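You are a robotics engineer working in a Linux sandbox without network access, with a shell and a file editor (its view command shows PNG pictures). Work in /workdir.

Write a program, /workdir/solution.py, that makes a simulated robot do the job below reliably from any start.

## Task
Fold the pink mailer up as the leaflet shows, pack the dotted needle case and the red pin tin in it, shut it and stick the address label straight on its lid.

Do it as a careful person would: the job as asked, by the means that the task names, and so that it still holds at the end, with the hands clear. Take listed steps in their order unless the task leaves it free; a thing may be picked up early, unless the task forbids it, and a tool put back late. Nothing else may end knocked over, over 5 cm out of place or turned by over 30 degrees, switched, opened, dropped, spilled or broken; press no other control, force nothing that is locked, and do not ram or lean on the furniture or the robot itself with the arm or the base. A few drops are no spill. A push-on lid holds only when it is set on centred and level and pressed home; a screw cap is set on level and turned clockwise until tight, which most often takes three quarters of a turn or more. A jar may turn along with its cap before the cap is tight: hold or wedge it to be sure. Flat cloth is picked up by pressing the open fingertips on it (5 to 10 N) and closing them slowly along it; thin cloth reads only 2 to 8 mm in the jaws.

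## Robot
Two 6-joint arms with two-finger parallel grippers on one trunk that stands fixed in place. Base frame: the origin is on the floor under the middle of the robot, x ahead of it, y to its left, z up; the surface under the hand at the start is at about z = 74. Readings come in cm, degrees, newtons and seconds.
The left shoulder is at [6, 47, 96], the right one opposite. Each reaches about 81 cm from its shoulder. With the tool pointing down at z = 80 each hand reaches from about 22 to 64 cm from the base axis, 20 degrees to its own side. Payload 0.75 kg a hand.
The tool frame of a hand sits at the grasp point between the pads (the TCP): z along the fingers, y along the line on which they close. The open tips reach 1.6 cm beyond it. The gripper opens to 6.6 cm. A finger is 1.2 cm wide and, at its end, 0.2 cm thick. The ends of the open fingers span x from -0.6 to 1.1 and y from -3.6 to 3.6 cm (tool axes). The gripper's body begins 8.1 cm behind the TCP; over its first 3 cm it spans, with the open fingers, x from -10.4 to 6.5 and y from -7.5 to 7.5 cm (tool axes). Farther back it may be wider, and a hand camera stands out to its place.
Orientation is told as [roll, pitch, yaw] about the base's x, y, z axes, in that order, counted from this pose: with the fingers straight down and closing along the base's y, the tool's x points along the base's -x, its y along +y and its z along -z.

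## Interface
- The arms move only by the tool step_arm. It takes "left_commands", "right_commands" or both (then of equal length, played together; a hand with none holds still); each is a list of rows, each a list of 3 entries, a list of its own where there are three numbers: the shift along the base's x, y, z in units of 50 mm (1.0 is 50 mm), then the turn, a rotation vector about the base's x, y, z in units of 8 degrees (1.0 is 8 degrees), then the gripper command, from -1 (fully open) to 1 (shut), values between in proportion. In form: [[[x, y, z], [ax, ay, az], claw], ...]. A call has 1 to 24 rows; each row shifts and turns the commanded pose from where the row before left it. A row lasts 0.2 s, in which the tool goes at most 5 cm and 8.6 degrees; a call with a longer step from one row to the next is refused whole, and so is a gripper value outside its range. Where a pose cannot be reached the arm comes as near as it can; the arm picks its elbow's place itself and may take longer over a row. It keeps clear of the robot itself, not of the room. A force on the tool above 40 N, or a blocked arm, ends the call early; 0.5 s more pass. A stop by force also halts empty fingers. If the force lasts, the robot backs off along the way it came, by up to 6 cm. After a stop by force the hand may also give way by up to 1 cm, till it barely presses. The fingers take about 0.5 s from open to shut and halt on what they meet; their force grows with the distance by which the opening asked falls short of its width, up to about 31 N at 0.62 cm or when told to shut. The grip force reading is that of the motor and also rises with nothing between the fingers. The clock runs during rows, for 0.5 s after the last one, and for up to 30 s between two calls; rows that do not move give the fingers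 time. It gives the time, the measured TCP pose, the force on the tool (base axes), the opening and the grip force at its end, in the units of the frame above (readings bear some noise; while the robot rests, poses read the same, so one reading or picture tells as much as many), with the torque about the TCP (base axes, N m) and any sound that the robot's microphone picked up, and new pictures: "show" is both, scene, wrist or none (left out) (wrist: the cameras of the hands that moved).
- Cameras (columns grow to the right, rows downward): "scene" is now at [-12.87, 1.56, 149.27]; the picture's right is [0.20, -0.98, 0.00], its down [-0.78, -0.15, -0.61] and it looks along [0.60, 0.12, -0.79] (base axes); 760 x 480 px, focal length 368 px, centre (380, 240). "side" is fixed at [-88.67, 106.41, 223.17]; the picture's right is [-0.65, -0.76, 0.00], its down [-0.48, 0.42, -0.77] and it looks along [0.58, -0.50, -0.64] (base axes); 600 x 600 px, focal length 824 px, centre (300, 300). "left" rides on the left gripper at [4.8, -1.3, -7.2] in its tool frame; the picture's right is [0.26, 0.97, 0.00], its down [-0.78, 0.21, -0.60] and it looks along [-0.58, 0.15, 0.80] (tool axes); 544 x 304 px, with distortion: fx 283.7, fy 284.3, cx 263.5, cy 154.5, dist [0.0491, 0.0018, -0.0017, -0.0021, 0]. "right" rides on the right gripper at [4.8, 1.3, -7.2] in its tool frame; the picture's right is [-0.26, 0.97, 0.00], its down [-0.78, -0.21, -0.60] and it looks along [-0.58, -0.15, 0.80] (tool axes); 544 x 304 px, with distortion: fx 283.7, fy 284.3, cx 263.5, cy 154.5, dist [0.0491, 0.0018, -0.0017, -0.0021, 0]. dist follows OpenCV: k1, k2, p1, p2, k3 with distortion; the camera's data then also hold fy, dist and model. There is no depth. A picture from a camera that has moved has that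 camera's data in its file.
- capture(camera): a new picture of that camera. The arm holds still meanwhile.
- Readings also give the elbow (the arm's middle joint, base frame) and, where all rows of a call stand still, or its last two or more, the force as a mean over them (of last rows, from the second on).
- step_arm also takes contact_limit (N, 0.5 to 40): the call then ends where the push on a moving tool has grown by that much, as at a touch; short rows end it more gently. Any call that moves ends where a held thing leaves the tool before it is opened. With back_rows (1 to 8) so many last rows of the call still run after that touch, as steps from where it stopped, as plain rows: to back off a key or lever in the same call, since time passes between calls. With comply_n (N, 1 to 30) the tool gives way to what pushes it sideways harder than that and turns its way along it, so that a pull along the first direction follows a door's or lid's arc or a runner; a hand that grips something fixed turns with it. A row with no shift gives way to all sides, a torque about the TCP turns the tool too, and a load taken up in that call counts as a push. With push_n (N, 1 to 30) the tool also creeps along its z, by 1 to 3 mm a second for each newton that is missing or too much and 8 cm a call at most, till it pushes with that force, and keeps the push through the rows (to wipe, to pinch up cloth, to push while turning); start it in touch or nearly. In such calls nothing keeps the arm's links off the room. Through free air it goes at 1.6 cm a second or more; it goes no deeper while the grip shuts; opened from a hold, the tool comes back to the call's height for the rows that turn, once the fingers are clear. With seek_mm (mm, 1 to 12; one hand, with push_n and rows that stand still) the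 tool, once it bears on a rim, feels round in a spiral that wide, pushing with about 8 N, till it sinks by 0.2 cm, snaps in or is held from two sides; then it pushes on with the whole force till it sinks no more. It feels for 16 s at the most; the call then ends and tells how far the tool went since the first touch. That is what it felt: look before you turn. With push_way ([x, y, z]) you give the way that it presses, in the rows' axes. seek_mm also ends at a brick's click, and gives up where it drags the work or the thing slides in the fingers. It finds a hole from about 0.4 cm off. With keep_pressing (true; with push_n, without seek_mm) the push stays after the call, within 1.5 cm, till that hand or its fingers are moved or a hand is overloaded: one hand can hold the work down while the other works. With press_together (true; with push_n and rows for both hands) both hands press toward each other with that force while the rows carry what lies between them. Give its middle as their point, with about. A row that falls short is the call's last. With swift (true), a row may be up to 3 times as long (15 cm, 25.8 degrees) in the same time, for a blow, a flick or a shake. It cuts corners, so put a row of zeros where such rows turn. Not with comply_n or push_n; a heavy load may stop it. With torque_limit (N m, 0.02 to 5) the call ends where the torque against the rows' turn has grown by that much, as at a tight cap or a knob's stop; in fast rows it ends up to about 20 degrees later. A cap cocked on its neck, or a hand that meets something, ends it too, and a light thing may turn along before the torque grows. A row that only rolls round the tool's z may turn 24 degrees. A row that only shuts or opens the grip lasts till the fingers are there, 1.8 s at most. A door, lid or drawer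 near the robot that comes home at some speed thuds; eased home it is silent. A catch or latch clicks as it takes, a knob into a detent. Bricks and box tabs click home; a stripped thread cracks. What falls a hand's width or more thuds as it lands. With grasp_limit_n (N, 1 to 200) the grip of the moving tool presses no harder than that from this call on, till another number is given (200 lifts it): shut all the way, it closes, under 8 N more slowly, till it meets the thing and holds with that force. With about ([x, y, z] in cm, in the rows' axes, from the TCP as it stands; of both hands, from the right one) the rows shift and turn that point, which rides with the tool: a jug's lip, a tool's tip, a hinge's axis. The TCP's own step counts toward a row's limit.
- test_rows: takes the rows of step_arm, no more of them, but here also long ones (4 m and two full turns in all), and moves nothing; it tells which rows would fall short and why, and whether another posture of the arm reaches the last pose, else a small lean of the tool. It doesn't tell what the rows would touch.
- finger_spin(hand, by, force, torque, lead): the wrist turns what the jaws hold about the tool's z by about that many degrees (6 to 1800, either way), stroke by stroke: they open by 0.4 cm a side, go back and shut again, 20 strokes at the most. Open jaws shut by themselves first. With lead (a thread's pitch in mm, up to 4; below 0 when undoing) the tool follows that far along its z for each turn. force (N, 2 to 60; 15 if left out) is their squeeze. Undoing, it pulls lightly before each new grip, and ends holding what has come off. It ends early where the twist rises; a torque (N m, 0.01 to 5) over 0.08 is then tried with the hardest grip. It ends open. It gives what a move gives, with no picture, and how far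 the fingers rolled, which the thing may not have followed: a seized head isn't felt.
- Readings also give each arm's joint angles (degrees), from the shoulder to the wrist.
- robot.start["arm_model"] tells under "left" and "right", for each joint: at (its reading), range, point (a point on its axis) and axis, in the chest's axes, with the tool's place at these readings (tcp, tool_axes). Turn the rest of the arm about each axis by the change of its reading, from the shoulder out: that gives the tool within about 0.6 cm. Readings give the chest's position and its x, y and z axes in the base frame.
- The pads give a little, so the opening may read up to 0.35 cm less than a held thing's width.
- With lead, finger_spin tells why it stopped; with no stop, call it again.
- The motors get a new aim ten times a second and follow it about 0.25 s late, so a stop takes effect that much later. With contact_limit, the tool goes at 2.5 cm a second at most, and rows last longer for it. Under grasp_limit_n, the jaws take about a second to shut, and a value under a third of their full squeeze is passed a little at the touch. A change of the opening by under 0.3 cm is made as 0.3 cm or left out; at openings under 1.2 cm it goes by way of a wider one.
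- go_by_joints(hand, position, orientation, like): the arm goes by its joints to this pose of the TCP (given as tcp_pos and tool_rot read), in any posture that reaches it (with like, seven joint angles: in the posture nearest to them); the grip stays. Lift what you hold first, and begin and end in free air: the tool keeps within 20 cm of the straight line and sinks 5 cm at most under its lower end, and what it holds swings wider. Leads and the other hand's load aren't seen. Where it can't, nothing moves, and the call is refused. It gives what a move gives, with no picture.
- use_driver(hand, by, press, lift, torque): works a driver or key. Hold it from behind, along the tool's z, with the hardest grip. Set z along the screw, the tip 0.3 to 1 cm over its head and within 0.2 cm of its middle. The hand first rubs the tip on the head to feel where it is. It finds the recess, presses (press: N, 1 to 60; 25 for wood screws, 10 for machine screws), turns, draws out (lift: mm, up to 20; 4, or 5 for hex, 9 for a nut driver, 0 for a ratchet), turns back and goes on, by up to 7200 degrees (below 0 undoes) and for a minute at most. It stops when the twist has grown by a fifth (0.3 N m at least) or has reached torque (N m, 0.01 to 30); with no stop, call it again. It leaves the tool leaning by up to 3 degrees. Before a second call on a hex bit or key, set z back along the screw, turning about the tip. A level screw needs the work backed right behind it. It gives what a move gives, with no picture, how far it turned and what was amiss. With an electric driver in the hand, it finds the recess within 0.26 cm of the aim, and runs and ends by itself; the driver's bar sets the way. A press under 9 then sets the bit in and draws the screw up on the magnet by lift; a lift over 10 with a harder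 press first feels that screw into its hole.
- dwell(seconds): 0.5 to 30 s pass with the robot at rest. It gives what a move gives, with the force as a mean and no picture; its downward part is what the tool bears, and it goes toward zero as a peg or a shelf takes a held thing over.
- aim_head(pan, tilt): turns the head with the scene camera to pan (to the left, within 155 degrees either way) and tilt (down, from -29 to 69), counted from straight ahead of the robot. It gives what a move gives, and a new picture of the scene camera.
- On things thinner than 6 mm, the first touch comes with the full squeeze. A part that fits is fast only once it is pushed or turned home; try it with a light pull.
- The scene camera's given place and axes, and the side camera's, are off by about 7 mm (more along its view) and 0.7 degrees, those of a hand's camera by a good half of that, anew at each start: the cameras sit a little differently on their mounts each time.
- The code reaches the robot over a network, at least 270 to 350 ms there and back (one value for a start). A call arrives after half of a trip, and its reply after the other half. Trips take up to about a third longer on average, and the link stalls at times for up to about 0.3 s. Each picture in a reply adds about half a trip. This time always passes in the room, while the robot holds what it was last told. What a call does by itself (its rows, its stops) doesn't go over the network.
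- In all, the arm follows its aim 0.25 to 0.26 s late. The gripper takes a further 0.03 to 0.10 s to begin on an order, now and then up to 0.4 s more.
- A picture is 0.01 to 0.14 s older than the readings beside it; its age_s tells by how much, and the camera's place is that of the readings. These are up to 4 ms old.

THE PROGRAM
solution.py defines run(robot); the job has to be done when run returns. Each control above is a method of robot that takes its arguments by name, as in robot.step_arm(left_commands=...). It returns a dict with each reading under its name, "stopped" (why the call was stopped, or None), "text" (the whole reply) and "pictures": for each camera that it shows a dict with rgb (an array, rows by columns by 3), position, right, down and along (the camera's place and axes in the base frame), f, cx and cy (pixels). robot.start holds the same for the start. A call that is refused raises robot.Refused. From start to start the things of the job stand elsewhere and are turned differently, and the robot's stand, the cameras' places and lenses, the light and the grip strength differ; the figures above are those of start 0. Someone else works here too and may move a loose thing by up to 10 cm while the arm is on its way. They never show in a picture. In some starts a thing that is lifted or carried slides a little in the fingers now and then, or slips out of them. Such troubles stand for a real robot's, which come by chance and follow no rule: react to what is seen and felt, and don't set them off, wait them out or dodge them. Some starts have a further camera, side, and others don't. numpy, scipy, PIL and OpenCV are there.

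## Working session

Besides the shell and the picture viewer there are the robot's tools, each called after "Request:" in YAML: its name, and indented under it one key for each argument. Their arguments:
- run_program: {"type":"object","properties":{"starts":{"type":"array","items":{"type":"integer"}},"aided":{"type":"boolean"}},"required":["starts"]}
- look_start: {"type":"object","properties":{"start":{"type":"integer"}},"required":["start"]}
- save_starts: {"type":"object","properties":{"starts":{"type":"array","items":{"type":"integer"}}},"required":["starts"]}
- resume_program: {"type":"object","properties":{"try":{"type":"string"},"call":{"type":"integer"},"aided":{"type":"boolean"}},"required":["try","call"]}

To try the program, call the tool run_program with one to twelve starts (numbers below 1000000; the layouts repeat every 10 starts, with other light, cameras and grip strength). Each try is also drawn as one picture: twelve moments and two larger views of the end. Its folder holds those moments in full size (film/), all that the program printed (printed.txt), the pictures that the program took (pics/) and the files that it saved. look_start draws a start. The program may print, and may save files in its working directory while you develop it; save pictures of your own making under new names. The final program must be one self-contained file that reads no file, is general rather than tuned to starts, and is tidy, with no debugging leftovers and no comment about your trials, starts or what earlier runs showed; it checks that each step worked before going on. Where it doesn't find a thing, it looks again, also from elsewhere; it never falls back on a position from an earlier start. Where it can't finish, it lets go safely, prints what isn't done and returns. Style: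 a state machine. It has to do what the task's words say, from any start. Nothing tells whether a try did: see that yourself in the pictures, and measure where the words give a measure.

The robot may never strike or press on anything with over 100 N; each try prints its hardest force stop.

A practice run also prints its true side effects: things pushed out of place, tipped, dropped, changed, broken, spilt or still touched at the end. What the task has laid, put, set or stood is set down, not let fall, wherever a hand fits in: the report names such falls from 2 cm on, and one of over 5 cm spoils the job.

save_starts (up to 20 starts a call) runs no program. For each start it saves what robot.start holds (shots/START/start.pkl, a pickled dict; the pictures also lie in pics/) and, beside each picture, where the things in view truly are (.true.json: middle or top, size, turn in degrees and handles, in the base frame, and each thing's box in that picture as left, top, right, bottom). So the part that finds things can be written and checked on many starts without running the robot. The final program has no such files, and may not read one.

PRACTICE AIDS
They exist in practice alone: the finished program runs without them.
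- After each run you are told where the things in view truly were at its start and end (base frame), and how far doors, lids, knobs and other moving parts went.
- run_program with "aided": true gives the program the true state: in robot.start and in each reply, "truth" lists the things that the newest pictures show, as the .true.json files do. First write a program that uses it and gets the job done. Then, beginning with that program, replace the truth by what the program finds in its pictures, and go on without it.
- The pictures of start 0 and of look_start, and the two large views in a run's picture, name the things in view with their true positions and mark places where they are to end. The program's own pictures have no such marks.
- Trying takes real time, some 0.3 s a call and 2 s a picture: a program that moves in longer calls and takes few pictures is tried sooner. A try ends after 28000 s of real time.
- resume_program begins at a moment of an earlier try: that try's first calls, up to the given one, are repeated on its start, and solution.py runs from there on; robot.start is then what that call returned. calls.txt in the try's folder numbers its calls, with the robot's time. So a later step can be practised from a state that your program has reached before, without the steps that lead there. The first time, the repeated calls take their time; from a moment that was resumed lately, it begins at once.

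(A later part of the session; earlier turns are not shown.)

```bash
cd /workdir/dev; cat base.py fold.py
```

```text
# --------------------------------------------------------------------- job

class Failed(Exception):
    """A step did not work and cannot be mended."""


def leaning(up, x):
    """Tool axes for a hand that stands along `up` from its fingertips."""
    return aim(-np.asarray(up, float), x)


def gaze(arm, target, R, distance):
    """Where the fingertips go for the hand camera to have the target between them."""
    return target - distance * R @ vec(-0.45, 0.13 * arm.side, 0.88)


class Base(Body):
    def __init__(self, robot):
        super().__init__(robot)
        self.belief = Belief(self.arms)
        self.blocks = [(vec(-30, -70, 70), vec(18, 70, 83.3))]

    @property
    def box(self):
        return self.belief.box

    def report(self, *words):
        pass

    def view(self, name):
        """The newest picture of a camera, taken now if the last move gave none."""
        picture = self.reply.get("pictures", {}).get(name)
        if picture is None:
            picture = self.robot.capture(camera=name)["pictures"][name]
        view = View(name, picture, {arm.name: arm for arm in self.arms}.get(name))
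        view.correct(self.belief.state)
        return view

    def rest_pose(self, arm):
        return vec(27, 38 * arm.side, 97), leaning(Z, -X)

    def travel(self, poses, grip=None, **options):
        """Takes hands to {arm: (tip, R)} on straight lines and lets them settle."""
        paths = {arm: arm.swing_to(*pose) + [Way(rows=1)] for arm, pose in poses.items()}
        for ways in paths.values():
            ways[0].grip = grip
        return self.move(paths, step=4.5, swing=8, **options)

    @property
    def level(self):
        """The height of the board."""
        return self.box.place[2] - SKIN

    def survey(self):
        self.travel({arm: self.rest_pose(arm) for arm in self.arms}, OPEN)
        self.note(self.robot.aim_head(pan=0, tilt=52))
        print("head", self.belief.search(self.view("scene")), self.belief.state[POSE])

    def calibrate(self):
        place = self.box.place
        for lean, x, out in ((vec(0, 0.5, 1), -X, 4), (vec(-0.1, 0.1, 1), Y, 13), (vec(0.1, 0.2, 1), X, 11),
                             (vec(0.35, 0.6, 1), Y, 6), (vec(-0.3, -0.1, 1), -X, 12)):
            poses = {}
            for arm in self.arms:
                mirror = vec(1, arm.side, 1)
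                R = leaning(lean * mirror, x * mirror)
                tip = gaze(arm, place + (2, out * arm.side, 0), R, 14)
                poses[arm] = vec(tip[0], arm.side * max(arm.side * tip[1], 12 + arm.side * place[1]), max(tip[2], 86)), R
            self.travel(poses, show="wrist")
            self.report("calibrate", [round(self.belief.observe([self.view(arm.name)], reach=60), 2) for arm in self.arms])

# ----------------------------------------------------------------- folding

def rest_angle(bend, held=False):
    """Where a crease comes to rest after it has been bent this far, and perhaps held there a while."""
    return (0.625 if held else 0.55) * max(bend - 8, 0)


def across(R, way):
    """The line on which the jaws close, pointing the same way as `way`."""
    return R[:, 1] * np.sign(R[:, 1] @ way)


def outward(box, name):
    """The way in which a flap points while the mailer lies flat."""
    return box.way(*PANELS[name][2], 0)


def free_edge(box, name, aside):
    """A point on the outer face of a flap's free edge, and the way in which the flap points."""
    _, _, out, outline = PANELS[name]
    u, v = np.multiply(out, np.dot(outline, out).max()) + aside * np.abs(out[::-1])
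    return box.at(u, v, -SKIN, name), box.frames[name][0] @ vec(*out, 0)


def stance(box, s, out, ahead, roll):
    """Tool axes for a hand that leans out to side s and towards the front; at roll 0 its camera is on the lid's side."""
    return leaning(box.way(s * np.tan(np.radians(out)), -np.tan(np.radians(ahead)), 1),
                   box.way(-s * sin(roll), cos(roll), 0))


def spring(box, name, rest, stiffness, radius):
    """The force with which a flap must be pushed at this distance from its crease."""
    angle = box.angle[name]
    return stiffness * max(angle - max(rest, rest_angle(angle)), 0) / radius * box.frames[name][0][:, 2]


def against(box, name, u, v, R):
    """Where the shut fingers go to touch a panel's outer face, their tip before the point (u, v)."""
    axes = box.frames[name][0]
    fingers = np.array([(x, y * (0.2 + 0.25 * back), -back) for back in np.arange(0, 6, 0.25) for y in (-1, 1)
                        for x in np.linspace(-0.6 - 0.42 * back, 0.6 + 0.15 * back, 7)]) @ R.T @ axes
    reach = max(z for x, y, z in fingers if inside_outline(PANELS[name][3], (u + x, v + y)))
    return box.at(u, v, -SKIN - reach, name)


def under_edge(box, name, aside, R, width, out, bite=1.4):
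    """Where the hand is when the pad of its outer finger bears a raised flap."""
    edge, way = free_edge(box, name, aside)
    pad = -R[:, 2]
    if way @ out < pad @ out:
        pad = way
    bite = min(bite, (edge[2] - box.place[2] - 0.25) / max(pad[2], 0.01)) if way @ out > 0 else bite
    return edge - bite * pad - across(R, out) * width / 2


class Folder(Base):
    def hand(self, s):
        """The arm on the side of the mailer where u has this sign."""
        return self.right if s > 0 else self.left

    def room(self, arm, tip, R, width=GAPE):
        """How freely a hand stands at a pose: 1 is enough."""
        return min(ease(arm, tip, R) / 5, 2 * clearance(hull(tip, R, width), self.blocks), 1.5)

    def look_pose(self, s):
        return self.box.at(17 * s, -1.5, 10.5), stance(self.box, s, 5, 4, -90)

    def look(self, expected=(), shift=1.0, twist=4):
        """Draws both hands back and measures the mailer; `expected` is {crease: (angle, doubt)}."""
        self.belief.expect(dict(expected))
        for attempt in range(3):
            if attempt:
                self.survey()
            self.belief.loosen(shift, twist)
            self.travel({self.hand(s): self.look_pose(s) for s in (-1, 1)}, OPEN, show="wrist", grasp_limit_n=200)
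            share = self.belief.observe([self.view(arm.name) for arm in self.arms], (0, -9, 9), 70)
            self.report("look", round(share, 2))
            if share > FITS:
                return
        raise Failed("the mailer cannot be made out")

    def glance(self, arm):
        """Checks in a hand's picture that the mailer is still about where it was taken to be."""
        before = self.box
        self.belief.loosen(0.7, 2)
        share = self.belief.observe([self.view(arm.name)])
        self.report("  glance", round(share, 2), self.box.place - before.place, round(self.box.yaw - before.yaw, 1))
        return share > FITS and np.linalg.norm(self.box.place - before.place) < 2.5 and abs(self.box.yaw - before.yaw) < 6

    def approach(self, poses, grips, back=7):
        """Takes hands to {arm: (tip, R)}, the last stretch along their fingers."""
        paths = {arm: arm.swing_to(tip - back * R[:, 2], R) for arm, (tip, R) in poses.items()}
        longest = max(map(len, paths.values()))
        for arm, (tip, R) in poses.items():
            paths[arm][0].grip = grips[arm]
            paths[arm] += [Way()] * (longest - len(paths[arm])) + [Way(tip - 1.5 * R[:, 2], rows=3), Way(tip, rows=3)]
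        return self.move(paths, step=4.5, swing=8, grasp_limit_n=200)

    def press(self, arm, force=21):
        """Presses down with the fingertips where they stand, until the arm reads this force."""
        for _ in range(5):
            missing = force - arm.force[2]
            if missing < 3 and arm.push[2]:
                break
            self.go(arm, Way(push=arm.push - np.clip(0.75 * missing, 2, 13) * Z, rows=2), free=False, leading=0)
        self.report("   press", arm.push, arm.force)

    def leave(self, *arms, back=8):
        """Draws hands back along their fingers."""
        return self.move({arm: [Way(push=np.zeros(3), rows=2), Way(arm.aimed[0] - back * arm.aimed[1][:, 2])]
                          for arm in arms})

    def lift_plan(self, arm, name, aside):
        """The best upright stance and inward tilt for lifting a flat flap, after their score."""
        edge, out = free_edge(self.box, name, aside)[0], outward(self.box, name)
        along, options = np.cross(Z, out), []
        for slant in (0, 0.18, -0.18, 0.36, -0.36):
            for camera in (along, -along):
                R = leaning(Z + slant * along, camera)
                first = self.room(arm, edge - 2.4 * out, turn(7 * along) @ R)
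                for tilt in (42, 34, 26):
                    tilted = turn(-tilt * along) @ R
                    free = min(first, self.room(arm, edge - 6.5 * out + 3 * across(tilted, out), tilted), 1)
                    options.append((4 * free + tilt / 42 - (3 if name == "front" else 0.6) * abs(slant)
                                    - 0.001 * np.linalg.norm(rotvec(R @ arm.aimed[1].T)), R, tilt))
                    if free >= min(first, 1):
                        break
        return max(options, key=lambda option: option[0])

    def lift_edge(self, arm, name, aside):
        """Clamps a flat flap between one fingertip at its edge and one pressed on the card, and tips it up."""
        _, upright, tilt = self.lift_plan(arm, name, aside)
        edge, out = free_edge(self.box, name, aside)[0], outward(self.box, name)
        along = np.cross(Z, out)
        self.report("  lift", name, tilt, round(upright[:, 2] @ along, 2))

        def posed(finger, side, lean, width, **more):
            R = turn(lean * along) @ upright
            return Way(finger - side * across(R, out) * width / 2, R, **more)

        start = posed(edge + 0.6 * out + 5 * Z, 1, 5.5, GAPE)
        self.travel({arm: (start.tip, start.R)}, OPEN, show="wrist")
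        if not self.glance(arm):
            return False
        edge = free_edge(self.box, name, aside)[0]
        start = posed(edge + 0.6 * out + 0.6 * Z, 1, 5.5, GAPE)
        self.go(arm, Way(start.tip + 1.5 * Z, rows=2), Way(start.tip, rows=3), grasp_limit_n=200)
        self.go(arm, Way(rows=5), Way(start.tip - 1.3 * out, rows=10), Way(rows=1), free=False,
                push_n=3, push_way=[0, 0, -1])
        tip, R = arm.pose()
        finger = edge - 0.7 * out + (tip + across(R, out) * GAPE / 2 - edge)[2] * Z
        self.belief.state[POSE[:2]] -= 0.9 * out[:2]
        arm.goal = arm.solve(posed(finger, 1, 5.5, GAPE).tip, start.R, arm.goal)[0]
        arm.told = arm.goal + arm.lead
        steps = [(3.4, GAPE), (2.4, 6.28), (1.3, 5.96)] if name == "front" else [(3.9, GAPE), (2.9, 6.28), (1.9, 5.96), (0.9, 5.64)]
        self.go(arm, posed(finger, 1, *steps[0], push=-10 * Z - 3 * out, rows=4), free=False, leading=0)
        self.press(arm, 24)
        push = arm.push
        self.go(arm, *[posed(finger + 0.115 * max(2.4 - lean, 0) * Z - (GAPE - width) / 4 * out, 1, lean, width,
                             grip=jaws(width), push=push, rows=4) for lean, width in steps[1:]], free=False, leading=0)
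        self.grip(arm, SHUT, 6)
        clamped, (tip, R) = arm.width, arm.aimed
        anchor = tip - across(R, out) * clamped / 2
        for leans in (np.linspace(steps[-1][0], -16, 7), np.linspace(-16, -tilt, 7)):
            self.go(arm, *[posed(anchor, -1, lean, clamped - 0.6 * sin(lean) ** 2, push=push, rows=2)
                           for lean in leans[1:]], free=False)
            self.report("   tilt", round(leans[-1]), round(clamped, 2), arm.width, arm.force)
            held = arm.width > clamped - 1.0
            if not held:
                break
        tip, R = arm.aimed
        self.insist(arm, Way(push=0.6 * push), Way(tip + 0.2 * across(R, out), grip=jaws(arm.width + 0.45), rows=2),
                    Way(anchor + across(R, out) * GAPE / 2 + 0.3 * Z, grip=OPEN, rows=2),
                    Way(tip + out + 3.5 * Z, turn(0.4 * tilt * along) @ R))
        self.belief.expect({name: (rest_angle((1.35 if "ear" in name[0] else 1.0) * tilt) if held else 4, 6)})
        return held

    def take_plan(self, name, aside):
        """A stance in which the left hand can take a raised flap, and where the right one holds the mailer down."""
        box, arm, holder = self.box, self.left, self.right
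        edge, out = free_edge(box, name, aside)[0], outward(box, name)
        poses = [(edge - 2.4 * out, leaning(Z + 0.2 * out + slant * box.v, camera))
                 for slant in (0, 0.15, -0.15, 0.3, -0.3) for camera in (-box.v, box.v)]
        tip, R = max(poses, key=lambda pose: min(self.room(arm, *pose), 1) - abs(pose[1][:, 2] @ box.v)
                     - 0.002 * abs(arm.posture(*pose)[0][5] - 50))
        body, options = np.vstack([hull(tip, R), hull(tip - 2 * out + 2 * Z, R, 1)]), []
        for u, v in ((5, aside), (7, aside), (7, aside / 2), (5, 0), (1, aside)):
            for lean in (-out, -Y, unit(-Y - out)):
                for camera in (out, box.v, -box.v):
                    hold = box.at(u, v, SKIN), leaning(Z + 0.47 * lean, camera)
                    options.append((min(gap(body, hull(*hold, 0)), 3) + 2 * min(self.room(holder, *hold, 0), 1)
                                    - 0.05 * abs(v - aside) - 0.02 * u, hold))
        return R, max(options, key=lambda option: option[0])[1]

    def take_flap(self, name, aside):
        """Takes a raised flap between the left hand's jaws, turning it nearly upright."""
        box, arm, out = self.box, self.left, outward(self.box, name)
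        R, hold = self.take_plan(name, aside)
        ways = []
        for k, width in zip(np.linspace(0, 1, 6), (4.5, 4.5, 3.5, 2.5, 1.7, 1.2)):
            angle = box.angle[name] + k * (76 - box.angle[name])
            bent = box.bent({name: angle} if "ear" in name[0] else {name: angle - 36 * k, ("rim", -1): 12 * k, ("outer", -1): 24 * k})
            ways.append(Way(under_edge(bent, name, aside, R, width, out, 2.2) - 0.15 * out, R, jaws(width), rows=3))
        self.approach({arm: (ways[0].tip + 1.1 * out, R), self.right: hold}, {arm: jaws(4.5), self.right: SHUT}, 5)
        self.press(self.right)
        self.go(arm, *ways, free=False)
        self.grip(arm, SHUT)
        self.leave(self.right, back=12)
        self.report("  take", arm.width)
        return 0.1 < arm.width < 0.7

    def drag(self, arm, stops):
        """Slides the mailer, held by one hand, through these (place, yaw)."""
        box, (tip, R) = self.box, arm.aimed
        held, yaw, ways = box.local(tip), box.yaw, [Way(tip + 0.4 * Z, rows=2)]
        for place, yaw in stops:
            there = Mailer(place, yaw, list(box.angle.values()))
            ways.append(Way(there.at(*held) + 0.4 * Z, there.R @ box.R.T @ R))
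        self.go(arm, *ways, Way(ways[-1].tip - 0.4 * Z, rows=3), step=1.2, swing=4)
        self.belief.state[POSE] = *stops[-1][0], yaw

    def bend_front(self, target):
        """Pushes the raised front wall over, so far that it springs back to upright."""
        box, arm, holder, ways = self.box, self.right, self.left, []
        rest = box.angle["front"]
        for angle in np.linspace(rest, target, 14):
            bent = box.bent({"front": angle})
            R = stance(box, 1, 8, np.interp(angle, (25, 110), (7, 25)), -90)
            width = np.interp(angle, (60, 130), (GAPE, 4.5))
            ways.append(Way(under_edge(bent, "front", 2.6, R, width, -box.v), R, jaws(width),
                            spring(bent, "front", rest, 0.67, 4.6) * (0.7, 0.7, 1) + 1.5 * box.v * (angle < 70)
                            - 0.4 * max(angle - 142, 0) * Z, rows=2))
        hold = box.at(-4.5, 3.2, SKIN), stance(box, -1, 33, -8, 90)
        self.approach({arm: (ways[0].tip - 1.0 * box.v, ways[0].R), holder: hold}, {arm: ways[0].grip, holder: SHUT}, 6)
        self.press(holder, 25)
        for part in (ways[:8], ways[8:] + [Way(rows=24)]):
            self.go(arm, *part, free=False)
            self.report("   front", box.local(arm.tip) - box.local(arm.aimed[0]), arm.force)
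        back = [way for way in ways[::-1] if way.tip @ box.v > under_edge(box.bent({"front": 84}), "front", 2.6, way.R, 6, -box.v) @ box.v]
        self.go(arm, *[Way(way.tip, way.R, way.grip) for way in back[1::2] + back[-1:]], Way(back[-1].tip - 0.5 * box.v + 5 * Z))
        self.leave(holder)

    @staticmethod
    def ear_pinch(box):
        """The pose in which the fingers lie along the left back ear, slanted towards the lid."""
        R = box.frames["back ear", -1][0]
        return box.at(-9.9, 8.0, 0, ("back ear", -1)), leaning(R @ vec(-cos(36), sin(36), 0), R[:, 1])

    def bend_back(self, target):
        """Pinches the left back ear and rolls the back wall over the base, which the board holds flat."""
        box, arm, ear, ways = self.box, self.left, ("back ear", -1), []
        for angle in np.linspace(max(box.angle["back"], 14), target, 15):
            bent = box.bent({"back": angle, ear: np.interp(angle, (14, 90, 160), (42, 0, -30)),
                             "lid": min(0, 1.7 * (152 - angle))})
            ways.append(Way(*self.ear_pinch(bent), push=-np.interp(angle, (60, 150), (0, 9)) * Z, rows=2))
        self.approach({arm: (ways[0].tip, ways[0].R)}, {arm: jaws(3.2)}, 5)
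        self.grip(arm, SHUT)
        self.report("  pinch", arm.width)
        if not 0.1 < arm.width < 0.7:
            self.leave(arm)
            return
        for part in (ways[1:8], ways[8:] + [Way(rows=24)]):
            self.go(arm, *part)
            self.report("   roll", arm.tip - arm.aimed[0], rotvec(arm.pose()[1] @ arm.aimed[1].T), arm.force, arm.width)
        self.go(arm, *ways[-2:6:-1])
        self.grip(arm, jaws(3.5))
        self.leave(arm, back=6)

    def hold_base(self, s):
        """Where the other hand holds the base down while side s is folded."""
        box = self.box
        return box.at(-3.8 * s, 0.3, SKIN), stance(box, -s, 13, 11, 0)

    def ear_ways(self, ear, target):
        """A fingertip's path round an ear's hinge, from behind the ear to the target angle."""
        box, (kind, s), ways = self.box, ear, []
        t, rest, wall = (1 if kind == "back ear" else -1), box.angle[ear], PANELS[ear][0]
        stances = np.array(((40, -24, -100), (44, 0, -118), (44, 14, -162)) if t > 0 else
                           ((34, -10, -55), (42, -8, -80), (42, -9, -105)))
        for angle in np.linspace(rest - 14, target, 14):
            bent = box.bent({ear: angle, wall: box.angle[wall] + np.interp(angle, (80, 140), (0, 7))})
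            R = stance(box, s, *[np.interp(angle, (0, 75, 150), column) for column in stances.T])
            radius = np.interp(angle, (30, 85, 135), (3.9, 3.2, 4.0))
            height = np.interp(angle, (10, 85, 150), (1.3, 1.8, 1.1))
            ways.append(Way(against(bent, ear, (EAR_U + radius) * s, (HALF_V + height) * t, R), R,
                            push=0.7 * spring(bent, ear, rest, 0.2, radius) * (1 - (angle > 90) * abs(box.v)), rows=2))
            ways[-1].angle = angle
        return ways

    def bend_ears(self, s, ears):
        """Pushes ears of one side far into the box, so that they spring back to square."""
        arm, holder = self.hand(s), self.hand(-s)
        for k, ear in enumerate(ears):
            target = 152 if ear[0] == "back ear" else 147
            ways = self.ear_ways(ear, target)
            poses = {arm: (ways[0].tip, ways[0].R), **({} if k else {holder: self.hold_base(s)})}
            self.approach(poses, {arm: SHUT, holder: SHUT}, 8)
            if not k:
                self.press(holder)
            for part in (ways[1:10], ways[10:] + [Way(rows=16)]):
                self.go(arm, *part, free=False)
                self.report("   ear", self.box.local(arm.tip) - self.box.local(arm.aimed[0]), arm.force)
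            back = [Way(way.tip, way.R) for way in ways[-2::-1] if way.angle > 70]
            self.go(arm, *back, Way(back[-1].tip - 7 * back[-1].R[:, 2]))
            self.belief.expect({ear: (rest_angle(target, True), 10)})
        self.leave(holder, back=9)

    def raise_side(self, s):
        """Pushes a side flap up from the board until it stands by itself."""
        box, arm, flap, out = self.box, self.hand(s), ("inner", s), s * self.box.u
        start, ways = box.angle[flap] + box.angle["rim", s], []
        for k in np.linspace(0, 1, 10):
            outer = box.angle["outer", s] * (1 - k) + 84 * k ** 1.2
            bent = box.bent({("outer", s): outer, ("rim", s): box.angle["rim", s] * (1 - k) + 16 * k,
                             flap: box.angle[flap] * (1 - k) + 26 * k})
            R = stance(box, s, np.interp(k, (0.2, 0.9), (8, 26)), 4, 180)
            width = np.interp(k, (0.4, 1), (GAPE, 4.5))
            ways.append(Way(under_edge(bent, flap, 0, R, width, out, 1.6), R, jaws(width),
                            (1 + k) * bent.frames[flap][0][:, 2] - out * (1 - k), rows=2))
        holder = self.hand(-s)
        self.approach({arm: (ways[0].tip + 1.0 * out, ways[0].R), holder: self.hold_base(s)}, {arm: OPEN, holder: SHUT}, 8)
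        self.press(holder)
        for part in (ways[:4], ways[4:]):
            self.go(arm, *part, free=False)
            self.report("   raise", box.local(arm.tip) - box.local(arm.aimed[0]), arm.force)
        self.go(arm, *[Way(way.tip, way.R, way.grip) for way in ways[-2:4:-1]], Way(ways[5].tip + 0.5 * out + 4.5 * Z))
        self.belief.expect({("outer", s): (42, 5), ("rim", s): (5, 5), flap: (17, 5)})

    def square_wall(self, wall, s):
        """Pinches an ear of a sagging wall and holds the wall upright by it until the crease has set."""
        box, arm, ear, ways = self.box, self.hand(s), (wall + " ear", s), []
        t, lean = (1, 26) if wall == "back" else (-1, -12)
        for angle in np.linspace(box.angle[wall], 92, 3):
            bent = box.bent({wall: angle})
            R = bent.frames[ear][0]
            ways.append(Way(bent.at(s * (EAR_U + 3.1), t * (HALF_V + 2.9), 0, ear),
                            leaning(R @ vec(s * sin(lean), t * cos(lean), 0), -s * t * R[:, 0]), push=-1.5 * len(ways) * Z, rows=3))
        self.approach({arm: (ways[0].tip, ways[0].R)}, {arm: jaws(2.6)}, 5)
        self.grip(arm, SHUT)
        self.go(arm, *ways[1:], Way(rows=18), free=False)
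        self.report("   wall held", arm.width, box.local(arm.tip) - box.local(arm.aimed[0]), arm.force)
        self.insist(arm, Way(push=np.zeros(3)), Way(grip=jaws(2.6), rows=4))
        self.leave(arm, back=6)
        self.belief.expect({wall: (85, 3)})

    def roll_ways(self, s):
        """The path on which one finger rolls a side flap over the ears while the other backs its wall."""
        box, flap, out, ways = self.box, ("inner", s), s * self.box.u, []
        creases, corner = (("outer", s), ("rim", s), flap), box.at(s * (HALF_U + SKIN), 0, 5.6)
        first = np.array([box.angle[name] for name in creases])
        for *angles, reach, lean, slack, force in (
                (*(first - (14, 0, 0)), 3.3, 25, None, 0), (*first, 3.3, 25, None, 0.5), (60, 8, 24, 3.3, 25, None, 1.2),
                (76, 10, 30, 3.3, 25, None, 1.8), (90, 14, 36, 3.4, 25, None, 2.4), (91, 30, 42, 3.6, 25, 1.0, 3),
                (91, 47, 47, 3.8, 25, 0.4, 3), (91, 65, 47, 3.9, 20, 0.1, 2), (90, 80, 48, 4.1, 10, 0, 2),
                (90, 88, 54, 4.2, 0, 0, 1), (90, 90, 60, 4.3, -8, 0, 1)):
            bent = box.bent(dict(zip(creases, np.maximum(angles, first) if ways else angles)))
            R = stance(box, s, lean, np.interp(lean, (5, 25), (28, 6)), 180)
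            finger = bent.at(s * (INNER_U + reach), 0, -SKIN - 0.15, flap)
            width = (np.interp(angles[0], (30, 80), (2, 5)) if slack is None else
                     min(max(((corner - finger) @ out + slack) / cos(lean), (corner - finger) @ across(R, out)), GAPE))
            push = force * bent.frames[flap][0][:, 2] if slack is None else -force * Z
            ways.append(Way(finger + across(R, out) * width / 2, R, jaws(width), push, rows=3))
        return ways

    def latch(self, arm, way, out):
        """Squeezes a rolled side shut, its tab clear of the floor, and strokes it down; True once the tab has clicked."""
        clicks, width = self.clicks, GAPE * (1 - way.grip) / 2
        for _ in range(2):
            self.go(arm, way, *[Way(way.tip + across(way.R, out) * (width - narrower) / 2, way.R, jaws(narrower), -2 * Z, rows=3)
                                for narrower in np.linspace(width, 1.6, 4)[1:]], free=False, grasp_limit_n=22)
            self.grip(arm, SHUT, 22)
            self.report("   squeezed", arm.width)
            for limit, force in ((7, 13), (6, 17), (9, 21)):
                if self.clicks == clicks and arm.width < 1.3:
                    self.go(arm, Way(rows=3), Way(push=-force * Z, rows=5), Way(rows=3), free=False, grasp_limit_n=limit)
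                    self.report("   pressed", limit, self.box.local(arm.tip), arm.width, arm.force)
            self.insist(arm, Way(push=np.zeros(3)), Way(grip=jaws(2.4), rows=3))
            if self.clicks > clicks:
                return True
        return False

    def roll_side(self, s):
        """Rolls a standing side flap over the ears and latches it."""
        arm, holder, out, ways = self.hand(s), self.hand(-s), s * self.box.u, self.roll_ways(s)
        self.go(arm, Way(arm.aimed[0] + 1.5 * Z), Way(ways[0].tip + 5.5 * Z + 0.8 * out, ways[0].R, ways[0].grip), Way(rows=2),
                Way(ways[0].tip + 0.8 * out, rows=3))
        self.go(arm, *ways[1:8], free=False)
        self.report("   over", self.box.local(arm.tip) - self.box.local(arm.aimed[0]), arm.force, arm.width)
        self.leave(holder, back=9)
        self.travel({holder: self.look_pose(-s)}, OPEN)
        self.go(arm, *ways[8:], free=False)
        self.report("   over", self.box.local(arm.tip) - self.box.local(arm.aimed[0]), arm.force, arm.width)
        latched = self.latch(arm, ways[-1], out)
        if not latched:
            self.go(arm, *[Way(way.tip, way.R, way.grip, rows=2) for way in ways[:2:-1]], Way(ways[2].tip + 3 * Z))
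        self.leave(arm, back=7)
        self.report("   left")
        return latched
```

```bash
cd /workdir/dev; cat lid.py things.py pack.py dbg.py e24.py e27.py mk.sh
```

```text
# ----------------------------------------------------------------- the lid

def bearing(box, point, torques):
    """The force at a point that gives creases these torques, {crease: N cm}."""
    levers = [np.cross(box.hinges[name][1], point - box.hinges[name][0]) for name in torques]
    return np.linalg.lstsq(np.array(levers), np.array(list(torques.values())), rcond=0.02)[0]


class Closer(Folder):
    def hold_side(self, s):
        """Takes the finished side wall s between the jaws and bears on it."""
        box, arm = self.box, self.hand(s)
        self.approach({arm: (box.at(7.96 * s, -0.8, 3.3), stance(box, s, 0, 30, 0))}, {arm: jaws(3)}, 6)
        self.grip(arm, SHUT)
        self.go(arm, Way(push=-6 * Z, rows=2), free=False, leading=0)
        self.report("   side held", arm.width, arm.force)
        return 0.7 < arm.width < 1.3

    def let_go(self, arm, width=3.0, back=7):
        self.insist(arm, Way(push=np.zeros(3)), Way(grip=jaws(width), rows=4))
        self.leave(arm, back=back)

    def bend_wing(self, s, target):
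        """Pinches a wing of the upright lid from above and turns it far inwards."""
        box, arm, wing, ways = self.box, self.hand(s), ("wing", s), []
        rest = box.angle[wing]
        for angle in np.linspace(rest, target, 12):
            bent = box.bent({wing: angle})
            R = bent.frames[wing][0]
            ways.append(Way(bent.at(s * (WING_U + 2.9), 16.7, 0, wing),
                            leaning(R @ vec(s * sin(25), cos(25), 0), s * R[:, 0]), rows=2))
            ways[-1].angle = angle
        self.approach({arm: (ways[0].tip, ways[0].R)}, {arm: jaws(3)}, 6)
        self.grip(arm, SHUT)
        self.report("   wing", arm.width)
        if 0.1 < arm.width < 0.7:
            for part in (ways[1:7], ways[7:] + [Way(rows=14)]):
                self.go(arm, *part, free=False, holding=True)
                self.report("   wing", box.local(arm.tip) - box.local(arm.aimed[0]), arm.force, arm.width)
            self.go(arm, *[way for way in ways[-2::-1] if way.angle > rest_angle(target, True) - 5], free=False)
            self.belief.expect({wing: (rest_angle(target, True), 8)})
        self.let_go(arm)

    def bend_tuck(self, s, target):
        """Pinches the tuck from above and tips it forwards while the lid leans back."""
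        box, arm, ways = self.box, self.hand(s), []
        rest, lid = box.angle["tuck"], box.angle["lid"]
        for k in np.linspace(0, 1, 12):
            bent = box.bent({"tuck": rest + k * (target - rest), "lid": lid * (1 - k) - 40 * k})
            R = bent.frames["tuck"][0]
            ways.append(Way(bent.at(2.5 * s, 21.9, 0, "tuck"), leaning(R @ vec(s * sin(15), cos(15), 0), s * R[:, 0]), rows=2))
        self.approach({arm: (ways[0].tip, ways[0].R)}, {arm: jaws(3)}, 6)
        self.grip(arm, SHUT)
        self.report("   tuck", arm.width)
        if 0.1 < arm.width < 0.7:
            for part in (ways[1:7], ways[7:] + [Way(rows=14)]):
                self.go(arm, *part, free=False, holding=True)
                self.report("   tuck", box.local(arm.tip) - box.local(arm.aimed[0]), arm.force, arm.width)
            bent = box.bent({"tuck": rest_angle(target, True), "lid": -10})
            R = bent.frames["tuck"][0]
            self.go(arm, Way(bent.at(2.5 * s, 21.9, 0, "tuck"), leaning(R @ vec(s * sin(15), cos(15), 0), s * R[:, 0]), rows=8), free=False)
            self.belief.expect({"tuck": (rest_angle(target, True), 8), "lid": (-12, 8)})
        self.let_go(arm)

    def squeeze_ways(self, s, target):
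        """The path on which one finger folds a wing against the lid while the other backs the lid."""
        box, wing, ways = self.box, ("wing", s), []
        rest, R, back = box.angle[wing], stance(box, s, 50, box.angle["lid"], 90), -box.frames["lid"][0][:, 2]
        for angle in np.linspace(rest - 20, target, 12):
            bent = box.bent({wing: angle})
            finger = bent.at(s * (WING_U + 3.1), 16.4, -SKIN - 0.45 * max(sin(angle), 0) ** 2, wing)
            width = (box.at(0, 16.4, -SKIN - np.interp(angle, (90, 115), (0.7, 0)), "lid") - finger) @ back
            push = 0.6 * spring(bent, wing, rest, 0.27, 3.1)
            ways.append(Way(finger + across(R, back) * width / 2, R, jaws(width), push - back * (push @ back), rows=2))
        return ways

    def squeeze_wings(self, target):
        box = self.box
        paths = {self.hand(s): self.squeeze_ways(s, target) for s in (-1, 1)}
        self.approach({arm: (ways[0].tip, ways[0].R) for arm, ways in paths.items()}, {arm: ways[0].grip for arm, ways in paths.items()}, 4)
        for part in (slice(1, 7), slice(7, 10), slice(10, None)):
            self.move({arm: ways[part] for arm, ways in paths.items()}, free=False)
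            self.report("   wings", *[box.local(arm.tip) - box.local(arm.aimed[0]) for arm in paths], self.left.width, self.right.width)
        self.move({arm: [Way(rows=5)] + [Way(way.tip, way.R, way.grip, rows=2) for way in ways[-2:1:-1]] for arm, ways in paths.items()})
        self.leave(*paths, back=5)
        self.belief.expect({("wing", s): (rest_angle(target, True), 10) for s in (-1, 1)})

    def hold_rim(self, s):
        """Where a hand bears on the finished side wall s, clear of the lid."""
        return self.box.at(8.1 * s, -2, 5.8), stance(self.box, s, 33, 8, 180)

    def shut_ways(self, s):
        """The path on which one finger steers the tuck behind the front wall while the other lowers the lid."""
        box, ways = self.box, []
        lid, tuck = box.angle["lid"], box.angle["tuck"]
        for lowered, folded, reach in (
                (lid - 7, tuck - 7, 3.2), (lid, tuck, 3.2), (max(lid, 15), tuck + 3, 3.2), (max(lid, 30), tuck + 8, 3.2),
                (max(lid, 43), tuck + 20, 3.2), (48, 86, 3.2), (50, 102, 3.2), (51, 117, 3.2), (58, 117, 3.2), (65, 116, 2.9), (71, 113, 2.5)):
            bent = box.bent({"lid": lowered, "tuck": folded})
            front, back = bent.at(2.5 * s, 20.5 + reach, -SKIN - 0.05, "tuck"), bent.at(2.5 * s, 17.9, -SKIN - 0.05, "lid")
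            R = stance(box, s, 12, max(lowered + folded / 2 - 90, 8), -90)
            width, push = np.linalg.norm(front - back), spring(bent, "tuck", tuck, 0.3, reach)
            push = push + spring(bent, "lid", lid, 0.55, 7.3) * (folded > 90) - bent.frames["lid"][0][:, 2] * (
                np.linalg.norm(push) * (reach + LID * cos(folded)) / 7.3 * (folded > 90))
            ways.append(Way(front + across(R, box.v) * width / 2, R, jaws(width), 0.7 * push, rows=3))
        for angle, lean in ((73, 15), (75, -3), (82, -8), (90, -8)):
            bent, R = box.bent({"lid": angle, "tuck": 180 - angle}), stance(box, s, 8, lean, -90)
            ways.append(Way(bent.at(2.5 * s, 17.9, -SKIN, "lid") - across(R, box.v) * 2.1, R, jaws(4.2), -2 * Z, rows=3))
        return ways

    def steer(self, arm, ways, extra):
        """Runs ways against a spring with an extra push; gives the extra push that brings the hand to the last of them."""
        self.go(arm, *[Way(way.tip, way.R, way.grip, way.push + extra, way.rows) for way in ways], free=False)
        for _ in range(2):
            miss = arm.aimed[0] - arm.tip
            self.report("   steer", -miss @ self.box.R, arm.push, arm.force, arm.width)
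            if np.linalg.norm(miss) < 0.3:
                break
            self.go(arm, Way(push=arm.push + 0.8 * arm.stiffness() @ miss, rows=3), free=False)
        return arm.push - ways[-1].push

    def shut_lid(self, s):
        """Steers lid and tuck into the box and presses the lid home."""
        box, arm, holder, ways = self.box, self.hand(s), self.hand(-s), self.shut_ways(s)
        self.approach({holder: self.hold_rim(-s), arm: (ways[0].tip, ways[0].R)}, {holder: SHUT, arm: ways[0].grip}, 6)
        self.press(holder, 20)
        extra = np.zeros(3)
        for part in (ways[1:6], ways[6:8], ways[8:9], ways[9:11]):
            extra = self.steer(arm, part, extra)
        for part in (ways[11:13], ways[13:]):
            self.go(arm, *part, free=False)
            self.report("   lid", box.local(arm.tip) - box.local(arm.aimed[0]), arm.force, arm.width)
        self.press(arm, 10)
        self.go(arm, Way(rows=18), free=False)
        self.report("   down", box.local(arm.tip), arm.force)
        self.leave(arm, holder)
        self.report("   left")
        self.belief.expect({"lid": (88, 8), "tuck": (92, 4), ("wing", 1): (90, 1), ("wing", -1): (90, 1)})

# ------------------------------------------------------------ loose things

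FEEDER = 7.5                            # height of the label above the board, cm
COMPASS = np.array([(cos(a), sin(a)) for a in range(0, 360, 10)])


def prism(outline, height):
    return np.array([(x, y, z) for x, y in outline for z in (0, height)], float)


def oblong(length, width):
    return [(x * length / 2, y * width / 2) for x in (-1, 1) for y in (-1, 1)]


# name: (corners about the middle of its underside, length, width)
THINGS = {"needle case": (prism(oblong(7.9, 5.15), 1.6), 8.0, 5.2),
          "pin tin": (prism(2.5 * COMPASS, 1.6), 5.0, 5.0),
          "label": (prism(oblong(7.5, 6.0), 0), 7.5, 6.0)}


def masks(name, view):
    """Where a picture has the colour of this thing, by stricter and laxer measures."""
    r, g, b = cv2.GaussianBlur(np.float32(view.rgb), (0, 0), 0.7).transpose(2, 0, 1)
    if name == "label":
        grey = np.minimum(np.minimum(r, g), b)
        return [np.uint8((grey > level * np.percentile(grey, 98)) & (r < 1.12 * g + 8)) for level in (0.45, 0.6, 0.72, 0.84)]
    found = ([(b > k * r + 10) & (b > 1.08 * g + 5) for k in (1.2, 1.5)] if name == "needle case" else
             [(r > k * g + 8) & (r > 0.9 * k * b + 8) for k in (2.0, 2.6)])
    return [cv2.morphologyEx(np.uint8(mask), cv2.MORPH_CLOSE, np.ones((9, 9) if view.arm else (3, 3))) for mask in found]


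def patches(name, view):
    """The outlines of the patches that may be this thing; a label has its dark feeder round it."""
    grey = view.rgb.min(2)
    for mask in masks(name, view):
        outlines, tree = cv2.findContours(mask, cv2.RETR_CCOMP, cv2.CHAIN_APPROX_NONE)
        for k, outline in enumerate(outlines):
            if tree[0, k, 3] < 0 and cv2.contourArea(outline) > (500 if view.arm else 100):
                inside = cv2.fillPoly(np.zeros_like(mask), [cv2.convexHull(outline)], 1)
                ring = cv2.dilate(inside, np.ones((9, 9))) > inside
                if name != "label" or np.median(grey[ring]) < 0.55 * np.median(grey[inside > 0]):
                    yield outline[:, 0].astype(float)


class Thing:
    """A loose thing as a picture shows it: the middle of its underside, and the way of its long side."""

    def __init__(self, name, view, outline, level, doubt):
        self.name, (corners, length, width) = name, THINGS[name]
        reach = outline @ COMPASS.T
        free = ndimage.minimum_filter(view.clear, 7)[tuple(np.int32(outline[reach.argmax(0)]).T[::-1])] > 0
        middle, sides, yaw = cv2.minAreaRect(np.float32(view.on_plane(outline, level + corners[:, 2].mean())[:, :2]))
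        self.whole, self.misfit, self.place, self.yaw = free.mean(), np.inf, vec(*middle, level), yaw
        if free.sum() < 8 or not 0.5 * width < max(sides) < 1.8 * length:
            return

        def misses(pose):
            pixels = view.project(corners @ turn(Z * pose[3]).T + pose[:3])
            return np.r_[((pixels @ COMPASS.T).max(0) - reach.max(0) - pose[4])[free], (pose[2] - level) / doubt, 2 * pose[4] - 1]

        best = min((least_squares(misses, (*middle, level, yaw + twist, 0.5), loss="soft_l1", bounds=([-np.inf] * 4 + [-1], [np.inf] * 4 + [2]))
                    for twist in (0, 90)), key=lambda fit: fit.cost)
        self.place, self.yaw = best.x[:3], (best.x[3] + 90) % 180 - 90
        self.misfit = np.abs(best.fun).mean() * np.linalg.norm(self.place - view.place) / view.focal[0]

    @property
    def along(self):
        return vec(cos(self.yaw), sin(self.yaw), 0)


def spot(name, view, level, doubt=0.1, near=None):
    """The thing of this name in a picture, standing at about this height, or None."""
    found = [Thing(name, view, outline, level, doubt) for outline in patches(name, view)]
    found = [thing for thing in found if thing.misfit < 0.45 and 15 < thing.place[0] < 80 and abs(thing.place[1]) < 60
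             and (near is None or np.linalg.norm(thing.place - near) < 14)]
    return min(found, key=lambda thing: thing.misfit + 0.2 * (1 - thing.whole), default=None)

# ------------------------------------------------------- packing, labelling

class Packer(Closer):
    def grasp_stance(self, arm, thing):
        """The easiest tool axes for taking a thing across its width."""
        ways = [thing.along, -thing.along] if thing.name == "needle case" else [Y, -Y, X, -X]
        out = unit((thing.place - arm.points[0]) * (1, 1, 0))
        options = [(min(ease(arm, thing.place + 9 * Z, R), ease(arm, thing.place, R), 15) - 40 * lean - 3 * k ** 2 / 4, k, lean, R)
                   for k, way in enumerate(ways) for lean in (0, 0.1, 0.2)
                   for R in [leaning(Z - 0.2 * way - lean * (out - way * (out @ way)), way)]]
        return max(options, key=lambda option: option[:3])[3]

    def inspect(self, arm, thing, R, distance=9):
        """Looks at a thing from close by, following it if it has been moved; None if it is not seen."""
        for _ in range(3):
            self.travel({arm: (gaze(arm, thing.place + Z, R, distance), R)}, OPEN, show="wrist", grasp_limit_n=200)
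            seen = spot(thing.name, self.view(arm.name), thing.place[2], 0.3, thing.place)
            self.report("  inspect", thing.name, seen and (seen.place, round(seen.yaw, 1), round(seen.misfit, 2), round(seen.whole, 2)))
            if seen is None or np.linalg.norm(seen.place - thing.place) < 2.5:
                return seen
            thing = seen
        return None

    def pick(self, arm, thing):
        """Takes a thing from the board; True if it is in the jaws."""
        R = self.grasp_stance(arm, thing)
        thing = self.inspect(arm, thing, R)
        if thing is None:
            return False
        if thing.name == "needle case":
            R = turn(Z * ((thing.yaw - np.degrees(np.arctan2(R[1, 0], R[0, 0])) + 90) % 180 - 90)) @ R
        tip = vec(*thing.place[:2], np.clip(thing.place[2] + 0.3, self.level - 0.5, self.level + 0.3)) + 0.1 * R[:, 0]
        self.go(arm, Way(tip + 4 * Z, R), Way(tip + 2.5 * Z, rows=3), show="wrist")
        seen = spot(thing.name, self.view(arm.name), thing.place[2], 0.3, thing.place)
        self.report("  near", seen and (seen.place, round(seen.yaw, 1), round(seen.misfit, 2), round(seen.whole, 2)))
        self.go(arm, Way(tip + 0.6 * Z, rows=3), Way(tip, rows=3), Way())
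        self.grip(arm, SHUT, 20)
        self.report("  picked", arm.width, arm.tip - tip, arm.force)
        return abs(arm.width - THINGS[thing.name][2]) < 0.5

    @staticmethod
    def label_stance(along, rise):
        """Tool axes for fingers that point along a label, dipping by this angle, one above the other."""
        return aim(along * cos(rise) - Z * sin(rise), np.cross(Z, along))

    def take_label(self, arm, label, rise=30, bite=1.4):
        """Pinches the end of the label that stands over the feeder's edge, and peels it off."""
        label = self.inspect(arm, label, self.label_stance(label.along, 55), 8)
        if label is None:
            return False
        along, R = label.along, self.label_stance(label.along, rise)
        tip = label.place - (3.75 - bite) * along
        self.travel({arm: (tip - 2.2 * along + 0.5 * Z, R)}, jaws(3.6), show="wrist")
        seen = spot("label", self.view(arm.name), label.place[2], 0.3, label.place)
        self.report("  near", seen and (seen.place, round(seen.yaw, 1), round(seen.misfit, 2), round(seen.whole, 2)))
        self.go(arm, Way(tip - 1.2 * along, rows=2), Way(tip, rows=4), Way(), show="wrist")
        self.report("  at", arm.tip - tip, arm.force)
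        self.go(arm, Way(grip=jaws(1.5), rows=2), Way(grip=SHUT, rows=5), show="wrist")
        self.report("  pinched", arm.width, arm.force)
        for shift in (1.5 * Z + 0.2 * along, 3.5 * Z + 0.8 * along, 6 * Z + 1.5 * along, 10 * Z + along):
            self.go(arm, Way(tip + shift, rows=5), show="wrist")
            self.report("  peel", arm.width, arm.force)
        return True
ARM_MODEL={'left': {'at': [42.39, 14.3, 0.0, 82.33, 0.0, 84.36, 42.16], 'range': [[-175.0, 175.0], [-104.0, 70.0], [0.0, 0.0], [2.0, 178.0], [-175.0, 175.0], [-105.0, 126.0], [-175.0, 175.0]], 'point': [[6.0, 47.0, -4.8], [6.0, 47.0, 0.0], [6.0, 47.0, 0.0], [15.73, 38.11, 27.6], [30.41, 24.72, 25.29], [37.74, 18.02, 24.14], [37.61, 18.15, 13.66]], 'axis': [[0.0, 0.0, -1.0], [0.6742, 0.7386, 0.0], [0.0, 0.0, 0.0], [0.6742, 0.7386, 0.0], [-0.7336, 0.6697, 0.1155], [0.6742, 0.7386, 0.0], [0.0128, -0.0117, 0.9999]], 'slides': [False, False, False, False, False, False, False], 'tcp': [37.49, 18.26, 4.16], 'tool_axes': [[-0.9999, 0.0032, 0.0121], [0.0033, 0.9999, 0.0116], [-0.012, 0.0117, -0.9999]]}, 'right': {'at': [51.75, 15.18, 0.0, 77.61, 0.17, 88.13, 51.47], 'range': [[-175.0, 175.0], [-104.0, 70.0], [0.0, 0.0], [2.0, 178.0], [-175.0, 175.0], [-105.0, 126.0], [-175.0, 175.0]], 'point': [[6.0, -47.0, -4.81], [6.0, -47.0, 0.0], [6.0, -47.0, 0.0], [14.42, -36.32, 27.39], [26.79, -20.63, 26.42], [32.97, -12.79, 25.93], [32.84, -12.9, 15.46]], 'axis': [[0.0, 0.0, 1.0], [-0.7853, 0.6191, 0.0], [0.0, 0.0, 0.0], [-0.7853, 0.6191, 0.0], [0.6184, 0.7844, -0.0487], [-0.7852, 0.6192, 0.003], [-0.0123, -0.0108, -0.9999]], 'slides': [False, False, False, False, False, False, False], 'tcp': [32.73, -13.0, 5.96], 'tool_axes': [[-0.9999, -0.0038, 0.0116], [-0.004, 0.9999, -0.0107], [-0.0115, -0.0108, -0.9999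]]}}
import time,pickle
np.set_printoptions(precision=2,suppress=True,linewidth=200)
LOG=[];T={}
KNOWN={'t','taken','chest position','chest axes','head pan, tilt'}|{h+'_'+k for h in HANDS for k in ['tcp_pos','tool_rot','force','wrist_torque','gripper_width','gripper_force','joint angles','elbow']}
class Spy:
    def __init__(s,r): s.r=r; s.start=dict(r.start); print('model' if 'arm_model' in s.start else 'nomodel',end=' '); s.start.setdefault('arm_model',ARM_MODEL); s.Refused=r.Refused; s.log('start',r.start,{})
    def log(s,n,r,k):
        T['now']=set()
        for t in r.get('truth') or []: T[t['name']]=t; T['now'].add(t['name'])
        LOG.append({a:(v if a!='pictures' else {c:{a:b for a,b in p.items() if a!='rgb'} for c,p in v.items()}) for a,v in r.items()}); LOG[-1].update(real=time.time(),call=n,args=k)
        for l in r['text'].split('\n'):
            if l.split(':')[0] in KNOWN or any(w in l for w in('joints allow','mean force','still pressing','changed by as much','stops so far')): continue
            print('   !',len(LOG)-1,l[:200])
        return r
    def __getattr__(s,n): return lambda **k:s.log(n,getattr(s.r,n)(**k),k)
def tstate():
    if 'pink mailer' not in T: return ''
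    m=T['pink mailer']; ab=lambda n:''.join(w[0] for w in n.split()[2:]).upper()
    return f"M{m['centre']}{m['yaw']:.0f}/{m['tilt']} "+' '.join(f"{ab(n)}={T[n]['now']:.0f}" for n in sorted(T['now']) if 'now' in T[n] and abs(T[n]['now'])>1.5)
def tframe():
    m=T['pink mailer']; c=vec(*m['centre']); c[2]=74.9; y=m['yaw']
    return c,vec(cos(y),sin(y),0),vec(-sin(y),cos(y),0)
def run(robot):
    import sys,traceback
    old=sys.stdout; sys.stdout=open('out.txt','w'); t0=time.time()
    try: main(Spy(robot))
    except Exception as e: print('EXC',repr(e),[(f.name,f.lineno) for f in traceback.extract_tb(e.__traceback__)[1:]])
    finally:
        print('real',round(time.time()-t0)); sys.stdout.close(); sys.stdout=old
        pickle.dump(LOG,open('log.pkl','wb'))
class Job(Packer):
    def report(self,*w):
        print(*w, '|',tstate()) if T else print(*w)
        if w[0]=='look':
            b=self.box; print('     n',len(LOG)-1,'t',round(self.reply['t']),b.place,round(b.yaw,1),{short(n):round(a) for n,a in b.angle.items() if abs(a)>2})
def short(n): return n if isinstance(n,str) else 'LR'[n[1]>0]+''.join(w[0] for w in n[0].split())
OFFSET=[0]
def save(j,stage):
    if 'DRY' in globals(): return
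    last=max(i for i,r in enumerate(LOG) if r['call']!='capture')
    extra={k:v for k,v in vars(j).items() if k not in('robot','left','right','arms','reply','belief')}
    pickle.dump(dict(t=j.reply['t'],tip=j.reply['left_tcp_pos'],stage=stage,call=last+OFFSET[0],state=j.belief.state,cover=j.belief.cover,arms=[dict(vars(a)) for a in j.arms],extra=extra),open(f'ck{stage}_{last+OFFSET[0]}.pkl','wb'))
def restore(j):
    import base64,zlib
    if 'DRY' in globals() or j.reply['t']<1: return None
    c=min(pickle.loads(zlib.decompress(base64.b64decode(CK))),key=lambda c:abs(c['t']-j.reply['t'])+np.abs(np.subtract(c['tip'],j.reply['left_tcp_pos'])).sum())
    j.belief.state,j.belief.cover=c['state'],c['cover']; vars(j).update(c['extra']); OFFSET[0]=c['call']
    for a,v in zip(j.arms,c['arms']): vars(a).update(v)
    print('restored',c['stage'],c['call'],c['t'],j.reply['t']); return c['stage']
LAB={0:(40.8,-29.2),1:(44.5,-31.7),2:(36.1,-26.8),3:(36.9,-27),4:(36.9,-32.4),5:(47.1,-37.9),6:(36.5,-32.8),7:(40.8,-32.6),8:(41.8,-37.1),9:(46.9,-28)}
def dry_main(robot): main(robot,which(robot))
def main(robot,n=None):
    j=Job(robot); dry='DRY' in globals(); stage=restore(j)
    if stage is None:
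        j.n=n=which(robot.r) if n is None else n; lx,ly=LAB[n%10]; j.blocks.append((vec(lx-1.5,ly-6,70),vec(lx+10.5,ly+6,82.4)))
        j.survey(); j.calibrate(); stage=0
    n=j.n; lx,ly=LAB[n%10]; ear=('back ear',-1)
    def need(ok,what):
        if not ok: raise Failed(what)
    def raised(name): return j.box.angle[name]+(j.box.angle['rim',name[1]] if name[0]=='inner' else 0)>11
    def place():
        for k in range(4):
            b=j.box; goal=vec(35.5 if n%10 not in(5,9) else 37,max(ly+32,-2 if n%10==5 else -9),b.place[2])
            name,aside=(ear,7.1) if j.lift_plan(j.left,ear,7.1)[0]>3.6 else (('inner',-1),0)
            if not raised(name) and not j.lift_edge(j.left,name,aside) and not dry: j.look(); continue
            ok=j.take_flap(name,aside) or dry; b=j.box
            if ok:
                j.travel({j.right:j.rest_pose(j.right)})
                j.drag(j.left,[(b.place+(goal-b.place)*min(1.6*k,1),b.yaw+(-90-b.yaw)*k) for k in np.linspace(0,1,6)[1:]])
            j.grip(j.left,jaws(4.5)); j.leave(j.left); j.look({name:(43 if name==ear else 22,8),**({} if name==ear else {('outer',-1):(8,6)})},1.5,5)
            if ok and name==ear: return
        need(0,'place')
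    def lifts():
        for k in range(3):
            todo=[t for t in ((j.right,'front',3.2),(j.right,('inner',1),0),(j.left,('inner',-1),0)) if not raised(t[1])]
            if not todo: return
            for arm,name,aside in todo:
                ok=j.lift_edge(arm,name,aside)
                if dry: j.belief.state[CREASE[name]]=17
                elif not ok: break
                if name!='front': j.travel({arm:j.look_pose(1 if arm is j.right else -1)})
            j.look()
        need(0,'lifts')
    def front(): j.bend_front(150); j.look({'front':(91,8),('front ear',1):(-15,10),('front ear',-1):(-15,10)}); need(j.box.angle['front']>70,'front')
    def back(): j.bend_back(162); j.look({'back':(84,8),ear:(3,10),('back ear',1):(-3,4),'lid':(-3,6),'front':(None,5)},1.5,6); need(j.box.angle['back']>70,'back')
    def ears(s):
        j.bend_ears(s,[('back ear',s),('front ear',s)]); j.look({'back':(None,4),'front':(None,4),('wing',s):(0,4)})
        need(min(j.box.angle['back ear',s],j.box.angle['front ear',s])>55,'ears')
    def side(s):
        for w in ('back','front'):
            if j.box.angle[w]<83: j.square_wall(w,s)
        j.raise_side(s); ok=j.roll_side(s); j.look({('outer',s):(90,2),('rim',s):(80,2),('inner',s):(100,2),('back ear',s):(90,2),('front ear',s):(90,2),'back':(None,4),'front':(None,4)},1.5,5)
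        need(ok or dry,'click')
        need(min(j.box.angle['outer',s],j.box.angle['inner',s],j.box.angle['rim',s])>75,'side')
    def wing(s):
        j.hold_side(-s); j.bend_wing(s,130)
        if s>0: j.look_pose; j.bend_tuck(s,100)
        j.let_go(j.hand(-s)); j.look({'lid':(None,6)})
    def enter(): j.squeeze_wings(162); j.look({'lid':(None,8)},1.5,5); need(min(j.box.angle['wing',1],j.box.angle['wing',-1])>86,'wings')
    def shut(): j.shut_lid(1); j.look()
    steps=[place,lifts,front,back,lambda:ears(-1),lambda:ears(1),lambda:side(-1),lambda:side(1),lambda:wing(-1),lambda:wing(1),enter,shut]
    for k in range(stage,len(steps)):
        print('## stage',k); steps[k](); save(j,k+1)
def tr(n): t=T.get(n); return t and (t['centre'],t['yaw'],t['tilt'])
class Job2(Packer):
    def report(s,*w): print(*w,'|',tr(s.watch))
def main(robot,n=None):
    j=Job2(robot); j.watch='address label'; j.survey(); head=j.view('scene'); j.calibrate(); head.correct(j.belief.state)
    found={n:spot(n,head,j.level+FEEDER*(n=='label')) for n in THINGS}
    print({n:t and (t.place,round(t.yaw)) for n,t in found.items()})
    j.travel({a:(a.aimed[0]*(1,1,0)+95*Z,a.aimed[1]) for a in j.arms})
    j.travel({j.left:j.rest_pose(j.left),j.right:(vec(36,-27,95),leaning(Z,Y))})
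    try:
        j.take_label(j.right,found['label'])
        R=j.label_stance(X,30); p=vec(34,-5,90)
        L=leaning(vec(0,.9,1),-Y)
        j.travel({j.right:(p,R)},show='wrist'); j.travel({j.left:(gaze(j.left,p+3*X-Z,L,9),L)},show='both'); j.report('shown')
        j.travel({j.left:j.rest_pose(j.left)}); j.travel({j.right:(vec(36,-25,96),j.label_stance(X,50))})
    except Stopped as e: print('STOP',e)
    for n,tn in (('needle case','dotted needle case'),('pin tin','red pin tin')):
        j.watch=tn; arm=j.left
        if j.pick(arm,found[n]):
            tip,R=arm.aimed
            j.go(arm,Way(tip+3*Z,rows=4),Way(tip+8*Z),show='wrist',holding=True); j.report('up',arm.width)
            j.go(arm,Way(tip+Z),Way(tip,rows=3))
        j.grip(arm,OPEN,200); j.go(arm,Way(arm.aimed[0]+9*Z))
#!/bin/bash
cd /workdir; python3 dev/build.py geo.py arm.py room.py model.py sight.py base.py fold.py lid.py things.py pack.py dbg.py "$@"
```

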